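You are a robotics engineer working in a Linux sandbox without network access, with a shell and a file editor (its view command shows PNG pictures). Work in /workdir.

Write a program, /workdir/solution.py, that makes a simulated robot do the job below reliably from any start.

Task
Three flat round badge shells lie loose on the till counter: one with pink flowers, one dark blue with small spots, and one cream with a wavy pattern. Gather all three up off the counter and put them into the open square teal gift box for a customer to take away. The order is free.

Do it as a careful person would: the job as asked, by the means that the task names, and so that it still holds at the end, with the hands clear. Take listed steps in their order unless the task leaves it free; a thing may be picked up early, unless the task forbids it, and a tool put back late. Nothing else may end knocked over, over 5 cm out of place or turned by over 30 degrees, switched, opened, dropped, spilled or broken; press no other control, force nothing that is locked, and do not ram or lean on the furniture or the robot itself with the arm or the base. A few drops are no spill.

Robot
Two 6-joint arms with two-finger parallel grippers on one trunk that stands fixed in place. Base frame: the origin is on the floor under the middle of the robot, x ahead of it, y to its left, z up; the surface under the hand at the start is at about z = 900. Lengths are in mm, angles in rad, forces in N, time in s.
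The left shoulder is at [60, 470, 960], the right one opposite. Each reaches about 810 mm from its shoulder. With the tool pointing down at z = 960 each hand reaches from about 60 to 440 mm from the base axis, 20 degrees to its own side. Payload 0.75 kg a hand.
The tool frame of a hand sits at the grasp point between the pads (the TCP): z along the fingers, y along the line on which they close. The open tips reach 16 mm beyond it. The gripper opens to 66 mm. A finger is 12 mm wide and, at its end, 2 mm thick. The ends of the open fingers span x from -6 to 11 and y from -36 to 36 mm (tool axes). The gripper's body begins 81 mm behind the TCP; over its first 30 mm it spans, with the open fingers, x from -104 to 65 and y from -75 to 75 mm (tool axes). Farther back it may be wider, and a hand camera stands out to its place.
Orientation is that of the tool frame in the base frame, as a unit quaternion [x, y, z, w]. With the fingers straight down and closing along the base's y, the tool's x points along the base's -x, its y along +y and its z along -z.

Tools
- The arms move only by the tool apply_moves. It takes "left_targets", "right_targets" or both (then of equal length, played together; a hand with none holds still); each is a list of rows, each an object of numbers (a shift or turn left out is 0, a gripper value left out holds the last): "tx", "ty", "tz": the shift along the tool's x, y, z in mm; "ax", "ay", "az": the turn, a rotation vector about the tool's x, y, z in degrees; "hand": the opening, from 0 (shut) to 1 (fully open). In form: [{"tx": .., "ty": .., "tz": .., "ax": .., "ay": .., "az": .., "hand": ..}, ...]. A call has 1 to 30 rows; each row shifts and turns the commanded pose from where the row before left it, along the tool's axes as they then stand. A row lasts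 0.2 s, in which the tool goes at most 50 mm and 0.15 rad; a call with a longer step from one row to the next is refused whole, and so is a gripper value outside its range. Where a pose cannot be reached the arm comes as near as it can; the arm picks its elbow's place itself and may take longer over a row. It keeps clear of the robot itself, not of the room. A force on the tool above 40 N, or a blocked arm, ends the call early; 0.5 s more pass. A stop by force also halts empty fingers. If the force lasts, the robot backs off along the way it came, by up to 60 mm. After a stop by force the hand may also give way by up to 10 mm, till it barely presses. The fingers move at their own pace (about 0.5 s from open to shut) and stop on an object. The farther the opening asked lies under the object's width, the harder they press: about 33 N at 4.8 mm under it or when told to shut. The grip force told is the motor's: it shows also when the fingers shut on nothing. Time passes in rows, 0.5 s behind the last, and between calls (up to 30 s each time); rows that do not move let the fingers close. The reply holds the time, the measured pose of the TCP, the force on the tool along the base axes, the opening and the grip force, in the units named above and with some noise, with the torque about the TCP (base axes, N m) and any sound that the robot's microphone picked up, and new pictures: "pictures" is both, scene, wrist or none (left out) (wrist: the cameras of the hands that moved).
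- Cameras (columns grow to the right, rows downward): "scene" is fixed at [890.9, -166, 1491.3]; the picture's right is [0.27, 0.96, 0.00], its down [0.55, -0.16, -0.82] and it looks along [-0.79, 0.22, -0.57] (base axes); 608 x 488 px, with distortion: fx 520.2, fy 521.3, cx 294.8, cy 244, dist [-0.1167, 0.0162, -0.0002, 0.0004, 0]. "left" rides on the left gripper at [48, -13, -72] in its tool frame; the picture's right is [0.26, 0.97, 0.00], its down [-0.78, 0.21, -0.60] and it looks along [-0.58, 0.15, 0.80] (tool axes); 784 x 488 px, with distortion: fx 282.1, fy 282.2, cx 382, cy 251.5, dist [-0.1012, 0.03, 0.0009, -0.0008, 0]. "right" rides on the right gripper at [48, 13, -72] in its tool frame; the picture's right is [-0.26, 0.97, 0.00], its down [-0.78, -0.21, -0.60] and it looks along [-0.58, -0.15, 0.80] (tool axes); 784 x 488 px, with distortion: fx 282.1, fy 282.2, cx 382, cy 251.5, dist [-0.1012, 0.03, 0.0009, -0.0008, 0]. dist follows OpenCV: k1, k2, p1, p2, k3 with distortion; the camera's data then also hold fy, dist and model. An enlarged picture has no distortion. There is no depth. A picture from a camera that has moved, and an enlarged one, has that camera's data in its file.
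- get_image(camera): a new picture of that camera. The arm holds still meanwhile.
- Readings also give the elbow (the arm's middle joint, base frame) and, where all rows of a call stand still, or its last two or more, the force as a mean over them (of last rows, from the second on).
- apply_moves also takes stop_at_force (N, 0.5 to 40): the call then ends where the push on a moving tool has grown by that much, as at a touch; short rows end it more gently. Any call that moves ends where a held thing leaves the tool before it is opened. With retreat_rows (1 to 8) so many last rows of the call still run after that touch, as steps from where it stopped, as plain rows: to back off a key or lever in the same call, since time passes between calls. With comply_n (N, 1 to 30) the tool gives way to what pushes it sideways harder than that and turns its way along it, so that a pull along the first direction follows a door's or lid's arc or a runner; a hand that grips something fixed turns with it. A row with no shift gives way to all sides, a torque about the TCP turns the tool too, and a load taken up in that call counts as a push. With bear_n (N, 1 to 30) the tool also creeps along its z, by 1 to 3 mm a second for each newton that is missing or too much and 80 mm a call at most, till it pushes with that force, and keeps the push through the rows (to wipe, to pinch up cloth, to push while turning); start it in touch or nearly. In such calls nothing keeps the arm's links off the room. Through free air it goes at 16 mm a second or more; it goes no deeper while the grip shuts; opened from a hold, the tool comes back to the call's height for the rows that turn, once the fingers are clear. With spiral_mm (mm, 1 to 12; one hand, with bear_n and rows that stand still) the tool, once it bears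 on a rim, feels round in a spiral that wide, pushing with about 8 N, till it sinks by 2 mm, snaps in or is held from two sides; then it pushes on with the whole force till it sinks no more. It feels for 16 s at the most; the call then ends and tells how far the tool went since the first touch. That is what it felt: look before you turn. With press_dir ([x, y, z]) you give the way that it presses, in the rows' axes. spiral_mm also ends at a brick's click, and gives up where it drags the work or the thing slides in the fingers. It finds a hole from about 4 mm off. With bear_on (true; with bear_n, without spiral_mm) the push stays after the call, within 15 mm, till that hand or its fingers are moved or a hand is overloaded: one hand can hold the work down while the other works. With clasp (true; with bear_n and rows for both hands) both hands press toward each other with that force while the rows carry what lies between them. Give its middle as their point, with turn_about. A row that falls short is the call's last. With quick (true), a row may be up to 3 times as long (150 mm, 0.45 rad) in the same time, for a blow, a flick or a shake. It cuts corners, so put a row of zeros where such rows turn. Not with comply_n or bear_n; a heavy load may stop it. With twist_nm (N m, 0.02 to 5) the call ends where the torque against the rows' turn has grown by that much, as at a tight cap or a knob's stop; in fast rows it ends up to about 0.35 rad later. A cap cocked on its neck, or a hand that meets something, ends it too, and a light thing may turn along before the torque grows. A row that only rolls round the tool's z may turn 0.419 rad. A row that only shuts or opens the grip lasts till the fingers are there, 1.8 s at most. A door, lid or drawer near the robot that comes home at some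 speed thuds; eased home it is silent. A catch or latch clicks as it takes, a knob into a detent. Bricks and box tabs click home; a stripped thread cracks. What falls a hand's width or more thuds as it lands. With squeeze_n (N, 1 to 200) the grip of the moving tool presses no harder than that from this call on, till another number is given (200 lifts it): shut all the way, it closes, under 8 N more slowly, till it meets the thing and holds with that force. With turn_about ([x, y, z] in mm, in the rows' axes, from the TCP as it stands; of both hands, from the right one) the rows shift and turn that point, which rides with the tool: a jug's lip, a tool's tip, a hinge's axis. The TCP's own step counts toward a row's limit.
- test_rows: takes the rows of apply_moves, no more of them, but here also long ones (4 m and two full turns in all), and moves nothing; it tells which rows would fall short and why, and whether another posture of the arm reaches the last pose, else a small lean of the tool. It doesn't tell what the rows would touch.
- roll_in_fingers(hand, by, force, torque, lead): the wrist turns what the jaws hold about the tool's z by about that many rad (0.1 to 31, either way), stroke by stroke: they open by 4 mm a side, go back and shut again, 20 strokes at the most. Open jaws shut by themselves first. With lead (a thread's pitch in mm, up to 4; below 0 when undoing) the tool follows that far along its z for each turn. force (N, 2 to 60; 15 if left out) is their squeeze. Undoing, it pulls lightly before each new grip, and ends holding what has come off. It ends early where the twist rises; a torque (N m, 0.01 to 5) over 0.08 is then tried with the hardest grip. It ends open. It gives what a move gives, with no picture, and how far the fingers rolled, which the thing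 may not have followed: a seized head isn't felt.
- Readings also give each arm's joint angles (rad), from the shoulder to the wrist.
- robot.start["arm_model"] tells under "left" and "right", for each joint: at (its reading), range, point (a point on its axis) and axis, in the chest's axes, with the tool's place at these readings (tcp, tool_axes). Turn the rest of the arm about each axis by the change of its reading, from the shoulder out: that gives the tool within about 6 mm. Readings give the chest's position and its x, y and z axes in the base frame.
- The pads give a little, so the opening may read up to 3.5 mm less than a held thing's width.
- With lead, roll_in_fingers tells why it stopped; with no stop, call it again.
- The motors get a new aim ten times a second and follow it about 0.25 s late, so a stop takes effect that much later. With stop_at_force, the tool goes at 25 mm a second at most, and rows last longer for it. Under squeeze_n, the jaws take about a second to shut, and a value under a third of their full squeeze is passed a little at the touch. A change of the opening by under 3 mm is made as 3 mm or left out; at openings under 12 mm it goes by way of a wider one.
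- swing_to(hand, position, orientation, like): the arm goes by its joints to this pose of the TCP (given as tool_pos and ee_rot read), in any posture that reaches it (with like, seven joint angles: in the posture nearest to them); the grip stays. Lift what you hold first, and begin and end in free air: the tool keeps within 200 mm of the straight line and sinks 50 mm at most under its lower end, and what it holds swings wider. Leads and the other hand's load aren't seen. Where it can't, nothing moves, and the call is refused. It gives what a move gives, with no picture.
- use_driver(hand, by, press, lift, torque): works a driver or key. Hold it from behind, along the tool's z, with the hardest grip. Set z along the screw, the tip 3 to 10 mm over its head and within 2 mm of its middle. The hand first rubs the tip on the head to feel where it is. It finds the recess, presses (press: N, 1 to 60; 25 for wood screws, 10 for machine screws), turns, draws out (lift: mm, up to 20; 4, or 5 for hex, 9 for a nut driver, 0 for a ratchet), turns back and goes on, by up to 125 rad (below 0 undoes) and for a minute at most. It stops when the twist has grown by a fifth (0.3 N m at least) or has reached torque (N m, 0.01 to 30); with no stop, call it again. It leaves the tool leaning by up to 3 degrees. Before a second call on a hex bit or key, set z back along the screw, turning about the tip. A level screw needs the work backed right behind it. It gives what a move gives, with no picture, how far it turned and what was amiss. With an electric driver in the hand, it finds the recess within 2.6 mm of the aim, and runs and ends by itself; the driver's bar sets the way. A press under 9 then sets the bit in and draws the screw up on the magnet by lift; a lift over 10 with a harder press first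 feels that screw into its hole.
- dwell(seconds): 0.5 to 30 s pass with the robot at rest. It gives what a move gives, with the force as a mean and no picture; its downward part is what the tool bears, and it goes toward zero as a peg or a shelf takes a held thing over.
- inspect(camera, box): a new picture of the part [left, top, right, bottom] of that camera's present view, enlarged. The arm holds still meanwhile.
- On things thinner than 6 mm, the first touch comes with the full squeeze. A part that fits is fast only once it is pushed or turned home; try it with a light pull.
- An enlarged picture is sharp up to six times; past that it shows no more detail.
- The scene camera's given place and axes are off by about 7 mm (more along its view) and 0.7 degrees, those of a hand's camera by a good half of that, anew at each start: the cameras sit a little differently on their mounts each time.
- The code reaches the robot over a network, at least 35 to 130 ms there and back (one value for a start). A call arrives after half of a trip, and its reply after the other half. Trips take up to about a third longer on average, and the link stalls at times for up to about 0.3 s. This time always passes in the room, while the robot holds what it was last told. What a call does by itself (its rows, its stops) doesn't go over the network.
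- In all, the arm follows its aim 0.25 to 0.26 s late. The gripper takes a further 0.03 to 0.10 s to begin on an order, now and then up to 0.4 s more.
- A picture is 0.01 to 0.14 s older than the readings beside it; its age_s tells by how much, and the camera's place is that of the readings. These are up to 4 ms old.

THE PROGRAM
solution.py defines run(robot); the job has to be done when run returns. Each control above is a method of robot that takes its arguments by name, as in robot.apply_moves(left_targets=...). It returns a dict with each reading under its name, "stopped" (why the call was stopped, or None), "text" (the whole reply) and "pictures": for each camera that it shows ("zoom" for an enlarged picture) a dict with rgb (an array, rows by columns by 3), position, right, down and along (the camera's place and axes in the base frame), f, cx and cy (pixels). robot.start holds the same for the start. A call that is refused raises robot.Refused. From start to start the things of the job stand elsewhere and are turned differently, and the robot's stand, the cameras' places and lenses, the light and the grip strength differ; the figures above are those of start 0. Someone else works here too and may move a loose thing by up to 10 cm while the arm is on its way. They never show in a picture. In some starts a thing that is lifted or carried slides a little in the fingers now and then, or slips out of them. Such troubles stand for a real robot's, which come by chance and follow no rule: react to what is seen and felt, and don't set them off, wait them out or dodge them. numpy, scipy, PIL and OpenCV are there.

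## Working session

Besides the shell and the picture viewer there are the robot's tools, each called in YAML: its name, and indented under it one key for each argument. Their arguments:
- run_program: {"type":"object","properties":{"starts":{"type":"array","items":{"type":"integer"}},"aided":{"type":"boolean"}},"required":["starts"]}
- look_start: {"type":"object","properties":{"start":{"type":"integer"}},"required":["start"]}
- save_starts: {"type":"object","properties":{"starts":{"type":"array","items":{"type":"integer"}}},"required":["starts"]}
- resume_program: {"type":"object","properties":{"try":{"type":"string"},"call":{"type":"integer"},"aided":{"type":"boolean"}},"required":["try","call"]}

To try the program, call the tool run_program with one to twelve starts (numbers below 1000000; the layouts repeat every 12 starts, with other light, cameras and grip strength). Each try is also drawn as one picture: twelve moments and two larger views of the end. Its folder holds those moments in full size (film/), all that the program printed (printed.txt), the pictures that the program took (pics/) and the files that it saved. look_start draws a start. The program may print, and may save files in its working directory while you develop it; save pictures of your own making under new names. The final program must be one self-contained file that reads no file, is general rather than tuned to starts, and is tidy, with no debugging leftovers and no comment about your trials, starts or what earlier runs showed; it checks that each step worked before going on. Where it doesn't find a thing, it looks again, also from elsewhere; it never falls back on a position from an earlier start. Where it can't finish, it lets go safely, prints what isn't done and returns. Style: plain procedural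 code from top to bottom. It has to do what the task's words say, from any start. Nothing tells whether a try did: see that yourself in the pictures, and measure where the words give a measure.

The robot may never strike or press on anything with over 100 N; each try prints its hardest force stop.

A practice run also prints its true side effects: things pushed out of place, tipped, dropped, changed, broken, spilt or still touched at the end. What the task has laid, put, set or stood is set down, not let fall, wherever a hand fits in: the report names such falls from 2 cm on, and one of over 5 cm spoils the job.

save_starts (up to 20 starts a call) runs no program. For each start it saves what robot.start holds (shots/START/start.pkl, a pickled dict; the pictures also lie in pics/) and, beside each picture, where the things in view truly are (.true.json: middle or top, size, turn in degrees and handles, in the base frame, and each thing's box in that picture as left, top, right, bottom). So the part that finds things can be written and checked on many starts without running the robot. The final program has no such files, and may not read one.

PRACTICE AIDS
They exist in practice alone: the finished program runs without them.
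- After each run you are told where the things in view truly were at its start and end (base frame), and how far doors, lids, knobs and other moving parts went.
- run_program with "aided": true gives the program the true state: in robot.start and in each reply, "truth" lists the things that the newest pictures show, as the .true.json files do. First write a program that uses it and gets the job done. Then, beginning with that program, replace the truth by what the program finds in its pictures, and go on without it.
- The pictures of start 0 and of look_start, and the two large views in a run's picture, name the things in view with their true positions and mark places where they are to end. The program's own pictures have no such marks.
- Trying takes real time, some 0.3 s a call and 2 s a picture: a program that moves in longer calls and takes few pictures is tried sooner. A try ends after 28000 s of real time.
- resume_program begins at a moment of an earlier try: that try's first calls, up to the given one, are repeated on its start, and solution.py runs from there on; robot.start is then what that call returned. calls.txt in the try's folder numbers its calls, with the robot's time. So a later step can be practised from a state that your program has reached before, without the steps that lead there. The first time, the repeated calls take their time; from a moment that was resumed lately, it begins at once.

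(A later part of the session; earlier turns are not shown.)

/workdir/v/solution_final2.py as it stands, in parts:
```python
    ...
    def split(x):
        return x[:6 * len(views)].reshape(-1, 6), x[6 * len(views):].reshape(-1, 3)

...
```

```bash
cd /workdir && python3 - <<'E'
from PIL import Image, ImageDraw
items=[('222','060_right','before grip, later lost'),('222','063_right','held, lost next step'),('221','018_right','before grip, kept'),('221','021_right','held, kept'),
('216','051_right','before grip, later lost'),('220','046_right','before grip, kept'),('214','018_left','before grip, later lost'),('217','034_left','before grip, kept'),
('214','051_left','before grip, missed'),('214','070_left','before grip, kept'),('214','073_left','held, kept'),('214','021_left','after loss')]
w=440
S=Image.new('RGB',(4*w,3*330))
for k,(r,n,t) in enumerate(items):
    im=Image.open(f'runs/019_start{r}/pics/{n}.png').convert('RGB').crop((230,70,550,310)).resize((w,330),Image.LANCZOS)
    d=ImageDraw.Draw(im); d.rectangle((0,0,260,12),fill=(0,0,0)); d.text((2,0),f'{r} {n} {t}',fill=(255,255,0))
    S.paste(im,((k%4)*w,(k//4)*330))
S.save('chk/grips.png')
E
cat src/a_head.py src/a_note.py src/g_move.py; grep -h -i -E "slip|lost|left the|left it|fell|thud" runs/*/notes.txt | cut -c1-260 | head -30
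```

```text
"""Gather the three badge shells off the counter and lay them in the teal gift box.

The three cameras are lined up with each other on the outlines of the things they see, which
also shows how far each hand truly is from where it is read to be. A badge is gripped by its
rim with the fingertips on the counter; one that the hand nearer the box can't get at is first
laid within its reach by the other. Whenever a step fails, everything is looked for anew.

Lengths are in mm and angles in rad. An aim is (x, y, z, heading, lean) of the fingertips.
"""
import itertools

import cv2
import numpy as np
from scipy import ndimage
from scipy.optimize import least_squares
from scipy.spatial.transform import Rotation

HANDS = ("left", "right")
UP = np.array([0.0, 0.0, 1.0])

# The counter, and the part of it that is searched (lower and upper corner).
COUNTER = 900.0
AREA = np.array([[230.0, -480.0], [700.0, 400.0]])
BADGE_AREA = np.array([[150.0, -345.0], [615.0, 345.0]])

# A badge: its shell, and the printed face that stands out a little over it.
PRINTS = ("flowered", "dark blue", "cream")
KINDS = PRINTS + ("face-down",)
SHELL_RADIUS, SHELL_HEIGHT = 29.0, 7.0
FACE_RADIUS, FACE_HEIGHT = 33.0, 5.0
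RADII = {kind: FACE_RADIUS if kind in PRINTS else SHELL_RADIUS for kind in KINDS}

# The tall things, as blocks (lower and upper corner) about the middle of their foot:
# "blocks" give the outline that is looked for, "solids" what hides things and stands in the
# way, and "margin" the room that is left for rounded or uneven sides.
BOX_HALF, BOX_FLOOR, BOX_HEIGHT = 85.0, 3.0, 80.0
BAG_BLOCKS = [[(-103, -57, 2), (103, 57, 223)]]
PRINTER_BLOCKS = [[(-70, -91, 3), (73, 93, 50)], [(-66, -20, 49), (67, 92, 129)],
                  [(-188, -4, 7), (-69, 75, 11)]]
SHAPES = {
    "box": dict(paint="teal", symmetry=np.pi / 2, margin=0, blocks=[[(-85, -85, 0), (85, 85, 80)]],
                solids=[[(-85, -85, 0), (-82, 85, 80)], [(82, -85, 0), (85, 85, 80)],
                        [(-85, -85, 0), (85, -82, 80)], [(-85, 82, 0), (85, 85, 80)]]),
    "bag": dict(paint="kraft", symmetry=np.pi, margin=4, blocks=BAG_BLOCKS,
                solids=BAG_BLOCKS + [[(-50, y - 3, 223), (50, y + 3, 341)] for y in (-55, 55)]),
    "printer": dict(paint="grey", symmetry=2 * np.pi, margin=4, blocks=PRINTER_BLOCKS,
                    solids=PRINTER_BLOCKS + [[(-101, 2, 95), (-66, 68, 107)]]),
}

# The arms. Joints: waist, shoulder, elbow, forearm roll, wrist pitch, wrist roll.
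SHOULDERS = {"left": np.array([60.0, 470.0, 960.0]), "right": np.array([60.0, -470.0, 960.0])}
UPPER_ARM, FOREARM, HAND_LENGTH = 305.9, 300.0, 199.7
FULL_OPENING, GRIPPED = 66.0, 56.0
TIP = np.array([1.5, 0.0, 16.0])  # midway between the fingertips, tool axes
EYES = {"left": np.array([48.0, -13.0, -72.0]), "right": np.array([48.0, 13.0, -72.0])}

# How far a camera may be from where it is read to be: shift, and turn about the TCP.
FAR_OFF = np.array([12.0, 12.0, 8.0, 0.06, 0.06, 0.06])

# The least share of an outline that lies on edges: for a clear match, for a box that hasn't
# been moved, and for a first guess from cameras that aren't lined up yet.
GOOD_FIT, BOX_FIT, ROUGH_FIT = 0.6, 0.45, 0.2

# The longest and the easy distance from shoulder to wrist, and how far the joints are turned.
LONGEST_SPAN, EASY_SPAN = 594.0, 570.0
JOINT_LIMITS = np.array([[-2.9, -1.5, 0.25, -1.3, 0.3, -3.0], [2.9, 1.35, 2.7, 1.3, 2.16, 3.0]])

# How far each joint rests from its command after turning up (first row) or down.
JOINT_LAG = np.array([[-0.003, 0.000, -0.005, -0.004, -0.006, -0.005],
                      [0.004, 0.040, 0.020, 0.004, 0.010, 0.005]])

# Aims high above everything: at rest over the robot's own stand, and for looking at the counter.
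REST = {"left": np.array([150, 320, 1180, -0.9, 0.1]),
        "right": np.array([150, -320, 1180, 0.9, 0.1])}
LOOKOUTS = [{"left": np.array([255, 140, 1185, -0.3, 0.23]),
             "right": np.array([245, -110, 1185, 0.26, 0.25])},
            {"left": np.array([410, 215, 1165, -0.35, 0.28]),
             "right": np.array([290, -90, 1170, 0.65, 0.35])},
            {"left": np.array([420, 120, 1085, -1.05, 0.3]),
             "right": np.array([220, -190, 1170, 0.4, 0.33])}]

HOVER = 105.0  # the fingertips' height before they come down, clear of the box's rim
EASY_LEAN = 0.5  # leaning the fingers further than this costs more
HANDOVER_COST = 15.0
MOST_ROUNDS = 40


def note(*things):
    with open("notes.txt", "a") as f, np.printoptions(suppress=True, linewidth=200):
        print(*[np.round(t, 2) if isinstance(t, (float, np.floating, np.ndarray)) else t for t in things], file=f)


def keep(cell, view):
    import copy, pickle
    cell["kept"] = cell.get("kept", 0) + 1
    state = copy.deepcopy({k: v for k, v in cell.items() if k != "robot"})
    pickle.dump(state, open("kept%02d.pkl" % cell["kept"], "wb"))
    note("kept", cell["kept"])


# ---------------------------------------------------------------- moving

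def rows_between(a, b):
    """Rows that take the tool straight from pose a to pose b."""
    shift, twist = b[0] - a[0], a[1].T @ spin_between(a[1], b[1])
    count = int(max(np.linalg.norm(shift) / 35, np.linalg.norm(twist) / 0.12)) + 1
    steps = [np.r_[shift @ a[1] @ spin(twist * k / count), np.degrees(twist)] / count
             for k in range(count)]
    return [dict(zip(("tx", "ty", "tz", "ax", "ay", "az"), step.tolist())) for step in steps]


def read_joints(cell, arm):
    return solve_joints(arm["name"], *read_pose(cell, arm))


def true_aim(cell, arm):
    """Where the fingertips are now, as an aim."""
    pos, rot = true_pose(cell, arm)
    heading = np.arctan2(-rot[0, 1], rot[1, 1])
    heading += 2 * np.pi * np.round((arm["aim"][3] - heading) / (2 * np.pi))
    return np.r_[pos + rot @ TIP, heading, np.arctan2(-rot[2, 0], -rot[2, 2])]


def settle(cell, arm):
    """Command the pose that the arm is in, so that the rows start from a known command."""
    name, robot, reply = arm["name"], cell["robot"], cell["reply"]
    arm.update(command=read_pose(cell, arm), aim=true_aim(cell, arm))
    try:
        cell["reply"] = robot.swing_to(hand=name, position=list(reply[name + "_tool_pos"]),
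                                       orientation=list(reply[name + "_ee_rot"]),
                                       like=list(reply[name + "_joint angles"]))
    except robot.Refused:
        print("The", name, "arm's command is only roughly known.")


def play(cell, arm, rows, **options):
    """Run rows for one hand; False if the robot refused them or stopped on the way."""
    robot = cell["robot"]
    for first in range(0, len(rows), 30):
        targets = {arm["name"] + "_targets": rows[first:first + 30]}
        is_last = first + 30 >= len(rows)
        try:
            cell["reply"] = robot.apply_moves(**targets, **(options if is_last else {}))
        except robot.Refused:
            settle(cell, arm)
            return False
        if cell["reply"]["stopped"]:
            note("STOPPED", cell["reply"]["stopped"])
            arm.update(command=read_pose(cell, arm), aim=true_aim(cell, arm))
            return False
    return True


def lag_of(cell, arm):
    """How far each joint rests from its command."""
    return read_joints(cell, arm) - solve_joints(arm["name"], *arm["command"])


def turn_joints(cell, arm, goals, aim, **options):
    """Reach an aim by way of these joint angles, leading each by what friction holds back."""
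    joints, rows = read_joints(cell, arm), []
    for goal in goals:
        down = goal < joints
        moves = (down == arm["down"]) | (abs(goal - joints) > 0.002)
        arm["down"], joints = np.where(moves, down, arm["down"]), np.where(moves, goal, joints)
        sent = np.clip(joints - np.where(arm["down"], arm["lag"][1], arm["lag"][0]), *JOINT_LIMITS)
        pose = link_frames(arm["name"], sent)[2]
        rows += rows_between(arm["command"], pose)
        arm["command"] = pose
    arm["aim"] = aim
    if not play(cell, arm, rows + [{}], **options):
        return False
    note("  at", arm["name"], (aim * [1, 1, 1, 57.3, 57.3]).round(), "off", ((true_aim(cell, arm) - aim) * [1, 1, 1, 57.3, 57.3]).round(1), "lag", (lag_of(cell, arm) * 1e3).round(), arm["down"] * 1, "F", np.round(cell["reply"][arm["name"] + "_force"]), "t", cell["reply"]["time"])
    if abs(lag_of(cell, arm)).max() > 0.12:  # far more than friction: the arm was held up
        note("SETTLE")
        settle(cell, arm)
        return False
    return True


def follow(cell, arm, aims, **options):
    """Take the fingertips through these aims; False if they didn't get there."""
    return turn_joints(cell, arm, [joints_for(arm, aim) for aim in aims], aims[-1], **options)


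def step_to(cell, arm, aim, touching):
    """Make a short, exact move in which no joint turns back, and take pictures after it.

    In free air, the move also shows how far friction holds each joint back.
    """
    count = len(line(arm["aim"], aim, 12))
    goals = np.linspace(read_joints(cell, arm), joints_for(arm, aim), count + 1)[1:]
    if not turn_joints(cell, arm, goals, aim, pictures="both"):
        return False
    if not touching:
        sides = (arm["down"].astype(int), np.arange(6))
        arm["lag"][sides] += 0.8 * np.clip(lag_of(cell, arm) - arm["lag"][sides], -0.02, 0.02)
    return True


def travel(cell, arm, aim, **options):
    """Go to an aim in free air, round the tall things."""
    route = plan_route(cell["places"], arm, aim, LOAD if arm["holds"] else None)
    return follow(cell, arm, route, **options)


def back_off(cell, arm, **options):
    """Draw the hand back along its fingers until it is above the box's rim."""
    rise = max(0, COUNTER + HOVER - arm["aim"][2])
    if rise < 10 and not options:
        return True
    aims = [raised(arm, arm["aim"], rise * k / 8) for k in range(1, 9)]
    return follow(cell, arm, aims, **options)


def withdraw(cell, arm, aim):
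    """Take the hand up and away to a high aim, trying again after a stop."""
    for _ in range(3):
        if np.array_equal(arm["aim"], aim) or back_off(cell, arm) and travel(cell, arm, aim):
            return True
    return False


def set_fingers(cell, arm, opening):
    return play(cell, arm, [{"hand": opening}, {}])
STOPPED stopped in row 7 (left hand): the held thing left the tool; the commanded pose is now the measured one
STOPPED stopped in row 8 (left hand): the held thing left the tool; the commanded pose is now the measured one
STOPPED stopped in row 9 (right hand): the held thing left the tool; the commanded pose is now the measured one
STOPPED stopped in row 4 (left hand): the held thing left the tool; the commanded pose is now the measured one
STOPPED stopped in row 13 (right hand): the held thing left the tool; the commanded pose is now the measured one
STOPPED stopped in row 7 (right hand): the held thing left the tool; the commanded pose is now the measured one
STOPPED stopped in row 8 (left hand): the held thing left the tool; the commanded pose is now the measured one
STOPPED stopped in row 7 (right hand): the held thing left the tool; the commanded pose is now the measured one
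```

View /workdir/chk/grips.png

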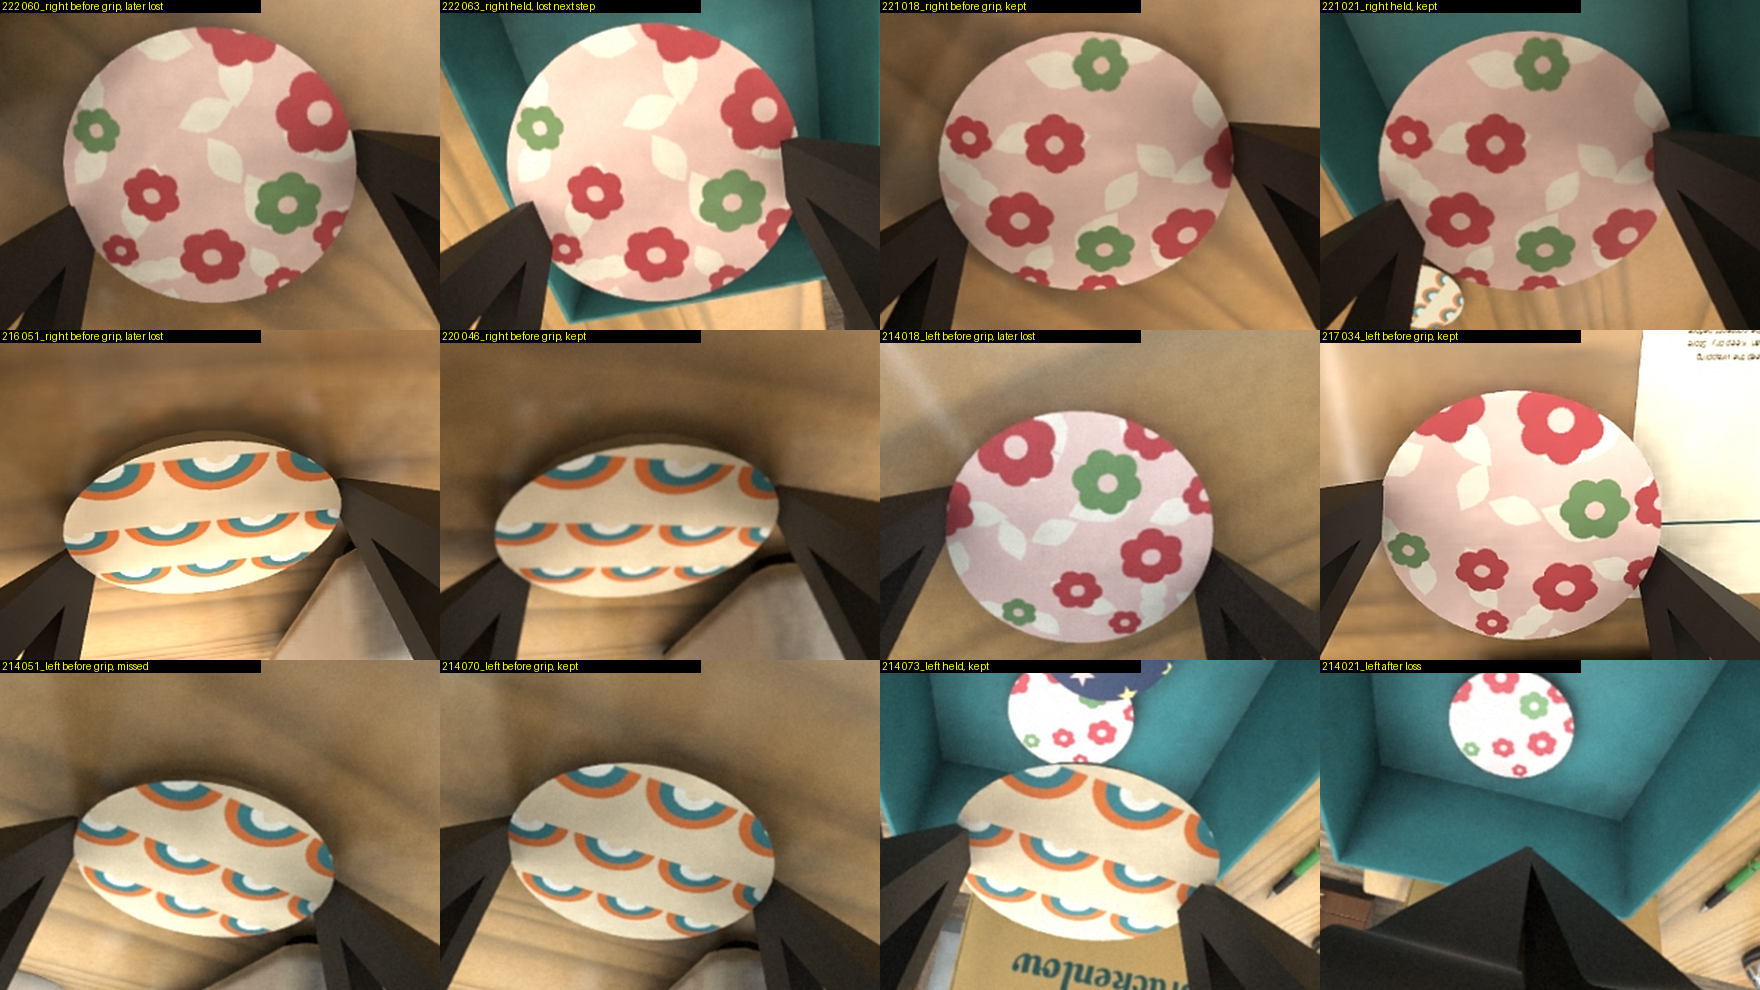

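```bash
cd /workdir && grep -c "left the tool" runs/*/notes.txt | grep -v ":0"; echo; grep -n "note(" src/h_job.py | cut -c1-220; for f in $(grep -l "left the tool" runs/*/notes.txt); do echo "=== $f"; grep -B5 "left the tool" $f | cut -c1-190; done
```

```text
runs/009_start24/notes.txt:1
runs/009_start25/notes.txt:2
runs/009_start34/notes.txt:1
runs/013_start104/notes.txt:1
runs/013_start105/notes.txt:1
runs/013_start106/notes.txt:1
runs/016_start112/notes.txt:1

21:    note("SURVEY", box_seen, len(cell["spots"]), {k: v.round(2).tolist() for k, v in cell["places"].items()}, [(k, v.round().tolist()) for k, v in cell["boxed"]])
35:    note("discs", point, [(d - point).round(1).tolist() for d in discs])
44:        note("NO DISC")
68:            note("NO ROOM")
77:        note("MISS", height, np.array([ahead, aside, above]), "roll", np.degrees(true_pose(cell, arm)[1][2, 1]), "room", room_at(places, arm, grip))
101:        note("NOT HELD", opening_of(cell, arm), cell["reply"][arm["name"] + "_grip_force"])
113:    note("GRIP", opening_of(cell, arm))
133:            note("BOX GONE")
140:        note("LOWER", miss_of(cell, arm, spot), opening_of(cell, arm), "room", room_at(places, arm, true_aim(cell, arm)))
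143:    note("DOWN", miss_of(cell, arm, spot), to_local(places["box"], spot[:3]))
156:    note("LAID", laid, disc)
180:        note("SPOT", to_box, spot * [1, 1, 1, 57.3, 57.3])
211:        note("JOB", kind, arm["name"], grip * [1, 1, 1, 57.3, 57.3], to_box)
=== runs/009_start24/notes.txt
  at left [474.  37. 898. -99.  15.] off [0.7 1.7 3.  0.1 0.3] lag [ 6. 34. -7.  4. 12. -0.] [1 0 0 1 1 0] F [ 22. -15.   8.] t 135.5
kept 30
align left [-0.5  0.4  0.3  0.  -0.2 -0. ] | box 0.94 [174  59] [-0.6  0.2  0. ]; prin 0.80 [59  7] [-0.8  0.  -0. ]; flow 0.77 [30  0] [-0.5  0.1 -0. ]; dark 0.86 [65  0] [-1.2  0.2  0.2]; 
MISS -3 [-0.93 -0.18  0.68] roll 0.33 room 8.74
GRIP 55.6
STOPPED stopped in row 7 (left hand): the held thing left the tool; the commanded pose is now the measured one
=== runs/009_start25/notes.txt
align left [ 0.4  0.4  0.3 -1.   1.   0. ] | box 0.83 [237   0] [0.2 0.1 0. ]; prin 0.71 [83 23] [-0.1  0.  -0.1]; flow 0.96 [30 76] [0.4 0.2 0.1]; dark 0.96 [90 17] [ 0.4 -0.   0.2]; crea 0
MISS -3 [ 0.96 -0.08 -1.43] roll -1.25 room 19.29
GRIP 56.4
  at left [ 314.  189. 1005.  -18.    0.] off [-2.1 -1.   2.9  0.1 -0. ] lag [ 2. 35. 11.  0.  0. -7.] [1 1 1 1 0 0] F [ 0. -0. -8.] t 41.8
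SPOT False [276.    -2.   900.   -65.41   0.  ]
STOPPED stopped in row 8 (left hand): the held thing left the tool; the commanded pose is now the measured one
--
  at right [395.  63. 899.  58.  25.] off [0.1 0.5 1.6 0.3 0.2] lag [ 1. 13. 10. -5.  2.  4.] [1 0 1 0 1 1] F [-13. -21.  -1.] t 77.2
kept 12
align right [ 0.  -0.1 -0.1  0.  -0.1  0.1] | box 0.86 [237   0] [-0.4  0.   0. ]; prin 0.63 [83 56] [-0.5  0.3 -0.2]; dark 0.93 [40 73] [-0.1 -0.3  0.1]; crea 0.96 [90 30] [-0.1 -0.1  0.2];
MISS -3 [ 1.12 -0.51 -1.84] roll -0.29 room 42.46
GRIP 56.4
STOPPED stopped in row 9 (right hand): the held thing left the tool; the commanded pose is now the measured one
=== runs/009_start34/notes.txt
LOWER [ -3.27  -3.43 127.71] 55.8 room 45.62
  at left [348. -32. 995. -83.  25.] off [ 0.  -0.5  2.7 -0.3 -0.1] lag [ 0.  3.  4.  5.  4. -1.] [1 0 0 0 1 1] F [ 3. -2.  6.] t 156.0
kept 34
align left [-0.4  1.1 -0.4 -0.3  0.2 -0.7] | box 0.76 [202 109] [-0.4  0.  -0.1]; prin 0.57 [77  0] [-0.3  0.1 -0.1]; flow 0.69 [ 0 35] [-3.1  1.6  1.9]; dark 0.79 [48  9] [-0.7  0.4 -0.3];
LOWER [ 0.82  0.15 94.29] 55.8 room 26.63
STOPPED stopped in row 4 (left hand): the held thing left the tool; the commanded pose is now the measured one
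=== runs/013_start104/notes.txt
MISS -3 [ 0.16  1.51 -1.48] roll -0.05 room 16.38
GRIP 56.0
  at right [ 405.   15. 1005.   21.   35.] off [ 0.4 -0.7  0.6  0.1 -0.1] lag [-6. 47.  3.  5. -2. -3.] [0 1 0 1 0 0] F [ 8. 13. -1.] t 108.1
SPOT True [ 346.84 -130.02  916.27   25.68   20.  ]
route 12 top 1045.0 room 16.23 True
STOPPED stopped in row 13 (right hand): the held thing left the tool; the commanded pose is now the measured one
=== runs/013_start105/notes.txt
MISS -3 [ 0.21  0.74 -1.12] roll -0.07 room 57.04
GRIP 56.3
  at right [ 244.  118. 1005.   73.   30.] off [ 1.3 -1.1 -8.2 -0.3 -0.7] lag [ 2. 45.  9.  0. -5. -0.] [1 1 0 1 0 0] F [10. 29.  4.] t 47.3
SPOT True [378.67 -99.98 908.85  10.97  15.  ]
route 16 top 1045.0 room 32.94 True
STOPPED stopped in row 7 (right hand): the held thing left the tool; the commanded pose is now the measured one
=== runs/013_start106/notes.txt
MISS -3 [ 0.21  1.42 -2.18] roll -0.09 room 22.41
GRIP 55.8
  at left [ 356.  169. 1005.  -46.    0.] off [-0.6 -1.3  3.1  0.2  0.2] lag [ 2. 38. 13. -3. -1.  6.] [1 1 1 0 0 1] F [-0.  1. -9.] t 44.9
SPOT True [ 366.41 -122.14  912.71  -81.25   25.  ]
route 13 top 1037.71 room 23.4 True
STOPPED stopped in row 8 (left hand): the held thing left the tool; the commanded pose is now the measured one
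=== runs/016_start112/notes.txt
GRIP 55.9
  at right [ 362.   27. 1005.   35.   20.] off [-0.7 -1.4 11.3  0.1  0.7] lag [ 1. 25.  3.  2.  5. -3.] [0 1 1 1 0 0] F [ 2.  2. -8.] t 187.6
FORCED BOX [ 327.27 -135.21    1.15] (50, -55, 0.3)
SPOT True [ 380.27 -166.45  918.03   82.81   -5.  ]
route 11 top 1043.03 room 25.62 True
STOPPED stopped in row 7 (right hand): the held thing left the tool; the commanded pose is now the measured one
```

```bash
cd /workdir && python3 - <<'E'
import glob,re,numpy as np
rows=[]
for f in sorted(glob.glob('runs/*/notes.txt')):
    miss=None; cur=None
    for l in open(f):
        if l.startswith('MISS'):
            m=re.match(r'MISS (\S+) \[(.*?)\] roll (\S+)',l)
            if m: miss=[float(x) for x in m.group(2).split()]+[float(m.group(3))]
        elif l.startswith('GRIP') and miss:
            cur=dict(f=f,miss=miss,op=float(l.split()[1]),lost=False,ops=[]); rows.append(cur)
        elif l.startswith('LOWER') and cur:
            m=re.match(r'LOWER \[.*?\] (\S+)',l)
            if m: cur['ops'].append(float(m.group(1)))
        elif 'left the tool' in l and cur: cur['lost']=True
for lost in (False,True):
    r=[x for x in rows if x['lost']==lost]
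    a=np.array([x['miss']+[x['op']] for x in r]); a[:,[0,1,3]]=abs(a[:,[0,1,3]])
    print('lost' if lost else 'held',len(r),'|ahead| |aside| above |roll| opening')
    for q in (0,50,100): print('  ',q,np.percentile(a,q,axis=0).round(2))
d=[x['ops'][2]-x['op'] for x in rows if len(x['ops'])>2 and not x['lost']]
print('change of opening while carried',np.percentile(d,[0,50,100]).round(2))
E
cmp solution.py v/solution_final2.py
```

```text
held 109 |ahead| |aside| above |roll| opening
   0 [ 0.00e+00  1.00e-02 -2.55e+00  0.00e+00  5.54e+01]
   50 [ 0.63  0.64 -1.05  0.17 56.  ]
   100 [ 3.52  2.61  1.46  1.12 56.5 ]
lost 8 |ahead| |aside| above |roll| opening
   0 [ 1.60e-01  8.00e-02 -2.18e+00  5.00e-02  5.56e+01]
   50 [ 0.76  1.02 -1.27  0.31 55.95]
   100 [ 2.14  1.51  1.11  1.25 56.4 ]
change of opening while carried [-0.7  0.   0. ]
```

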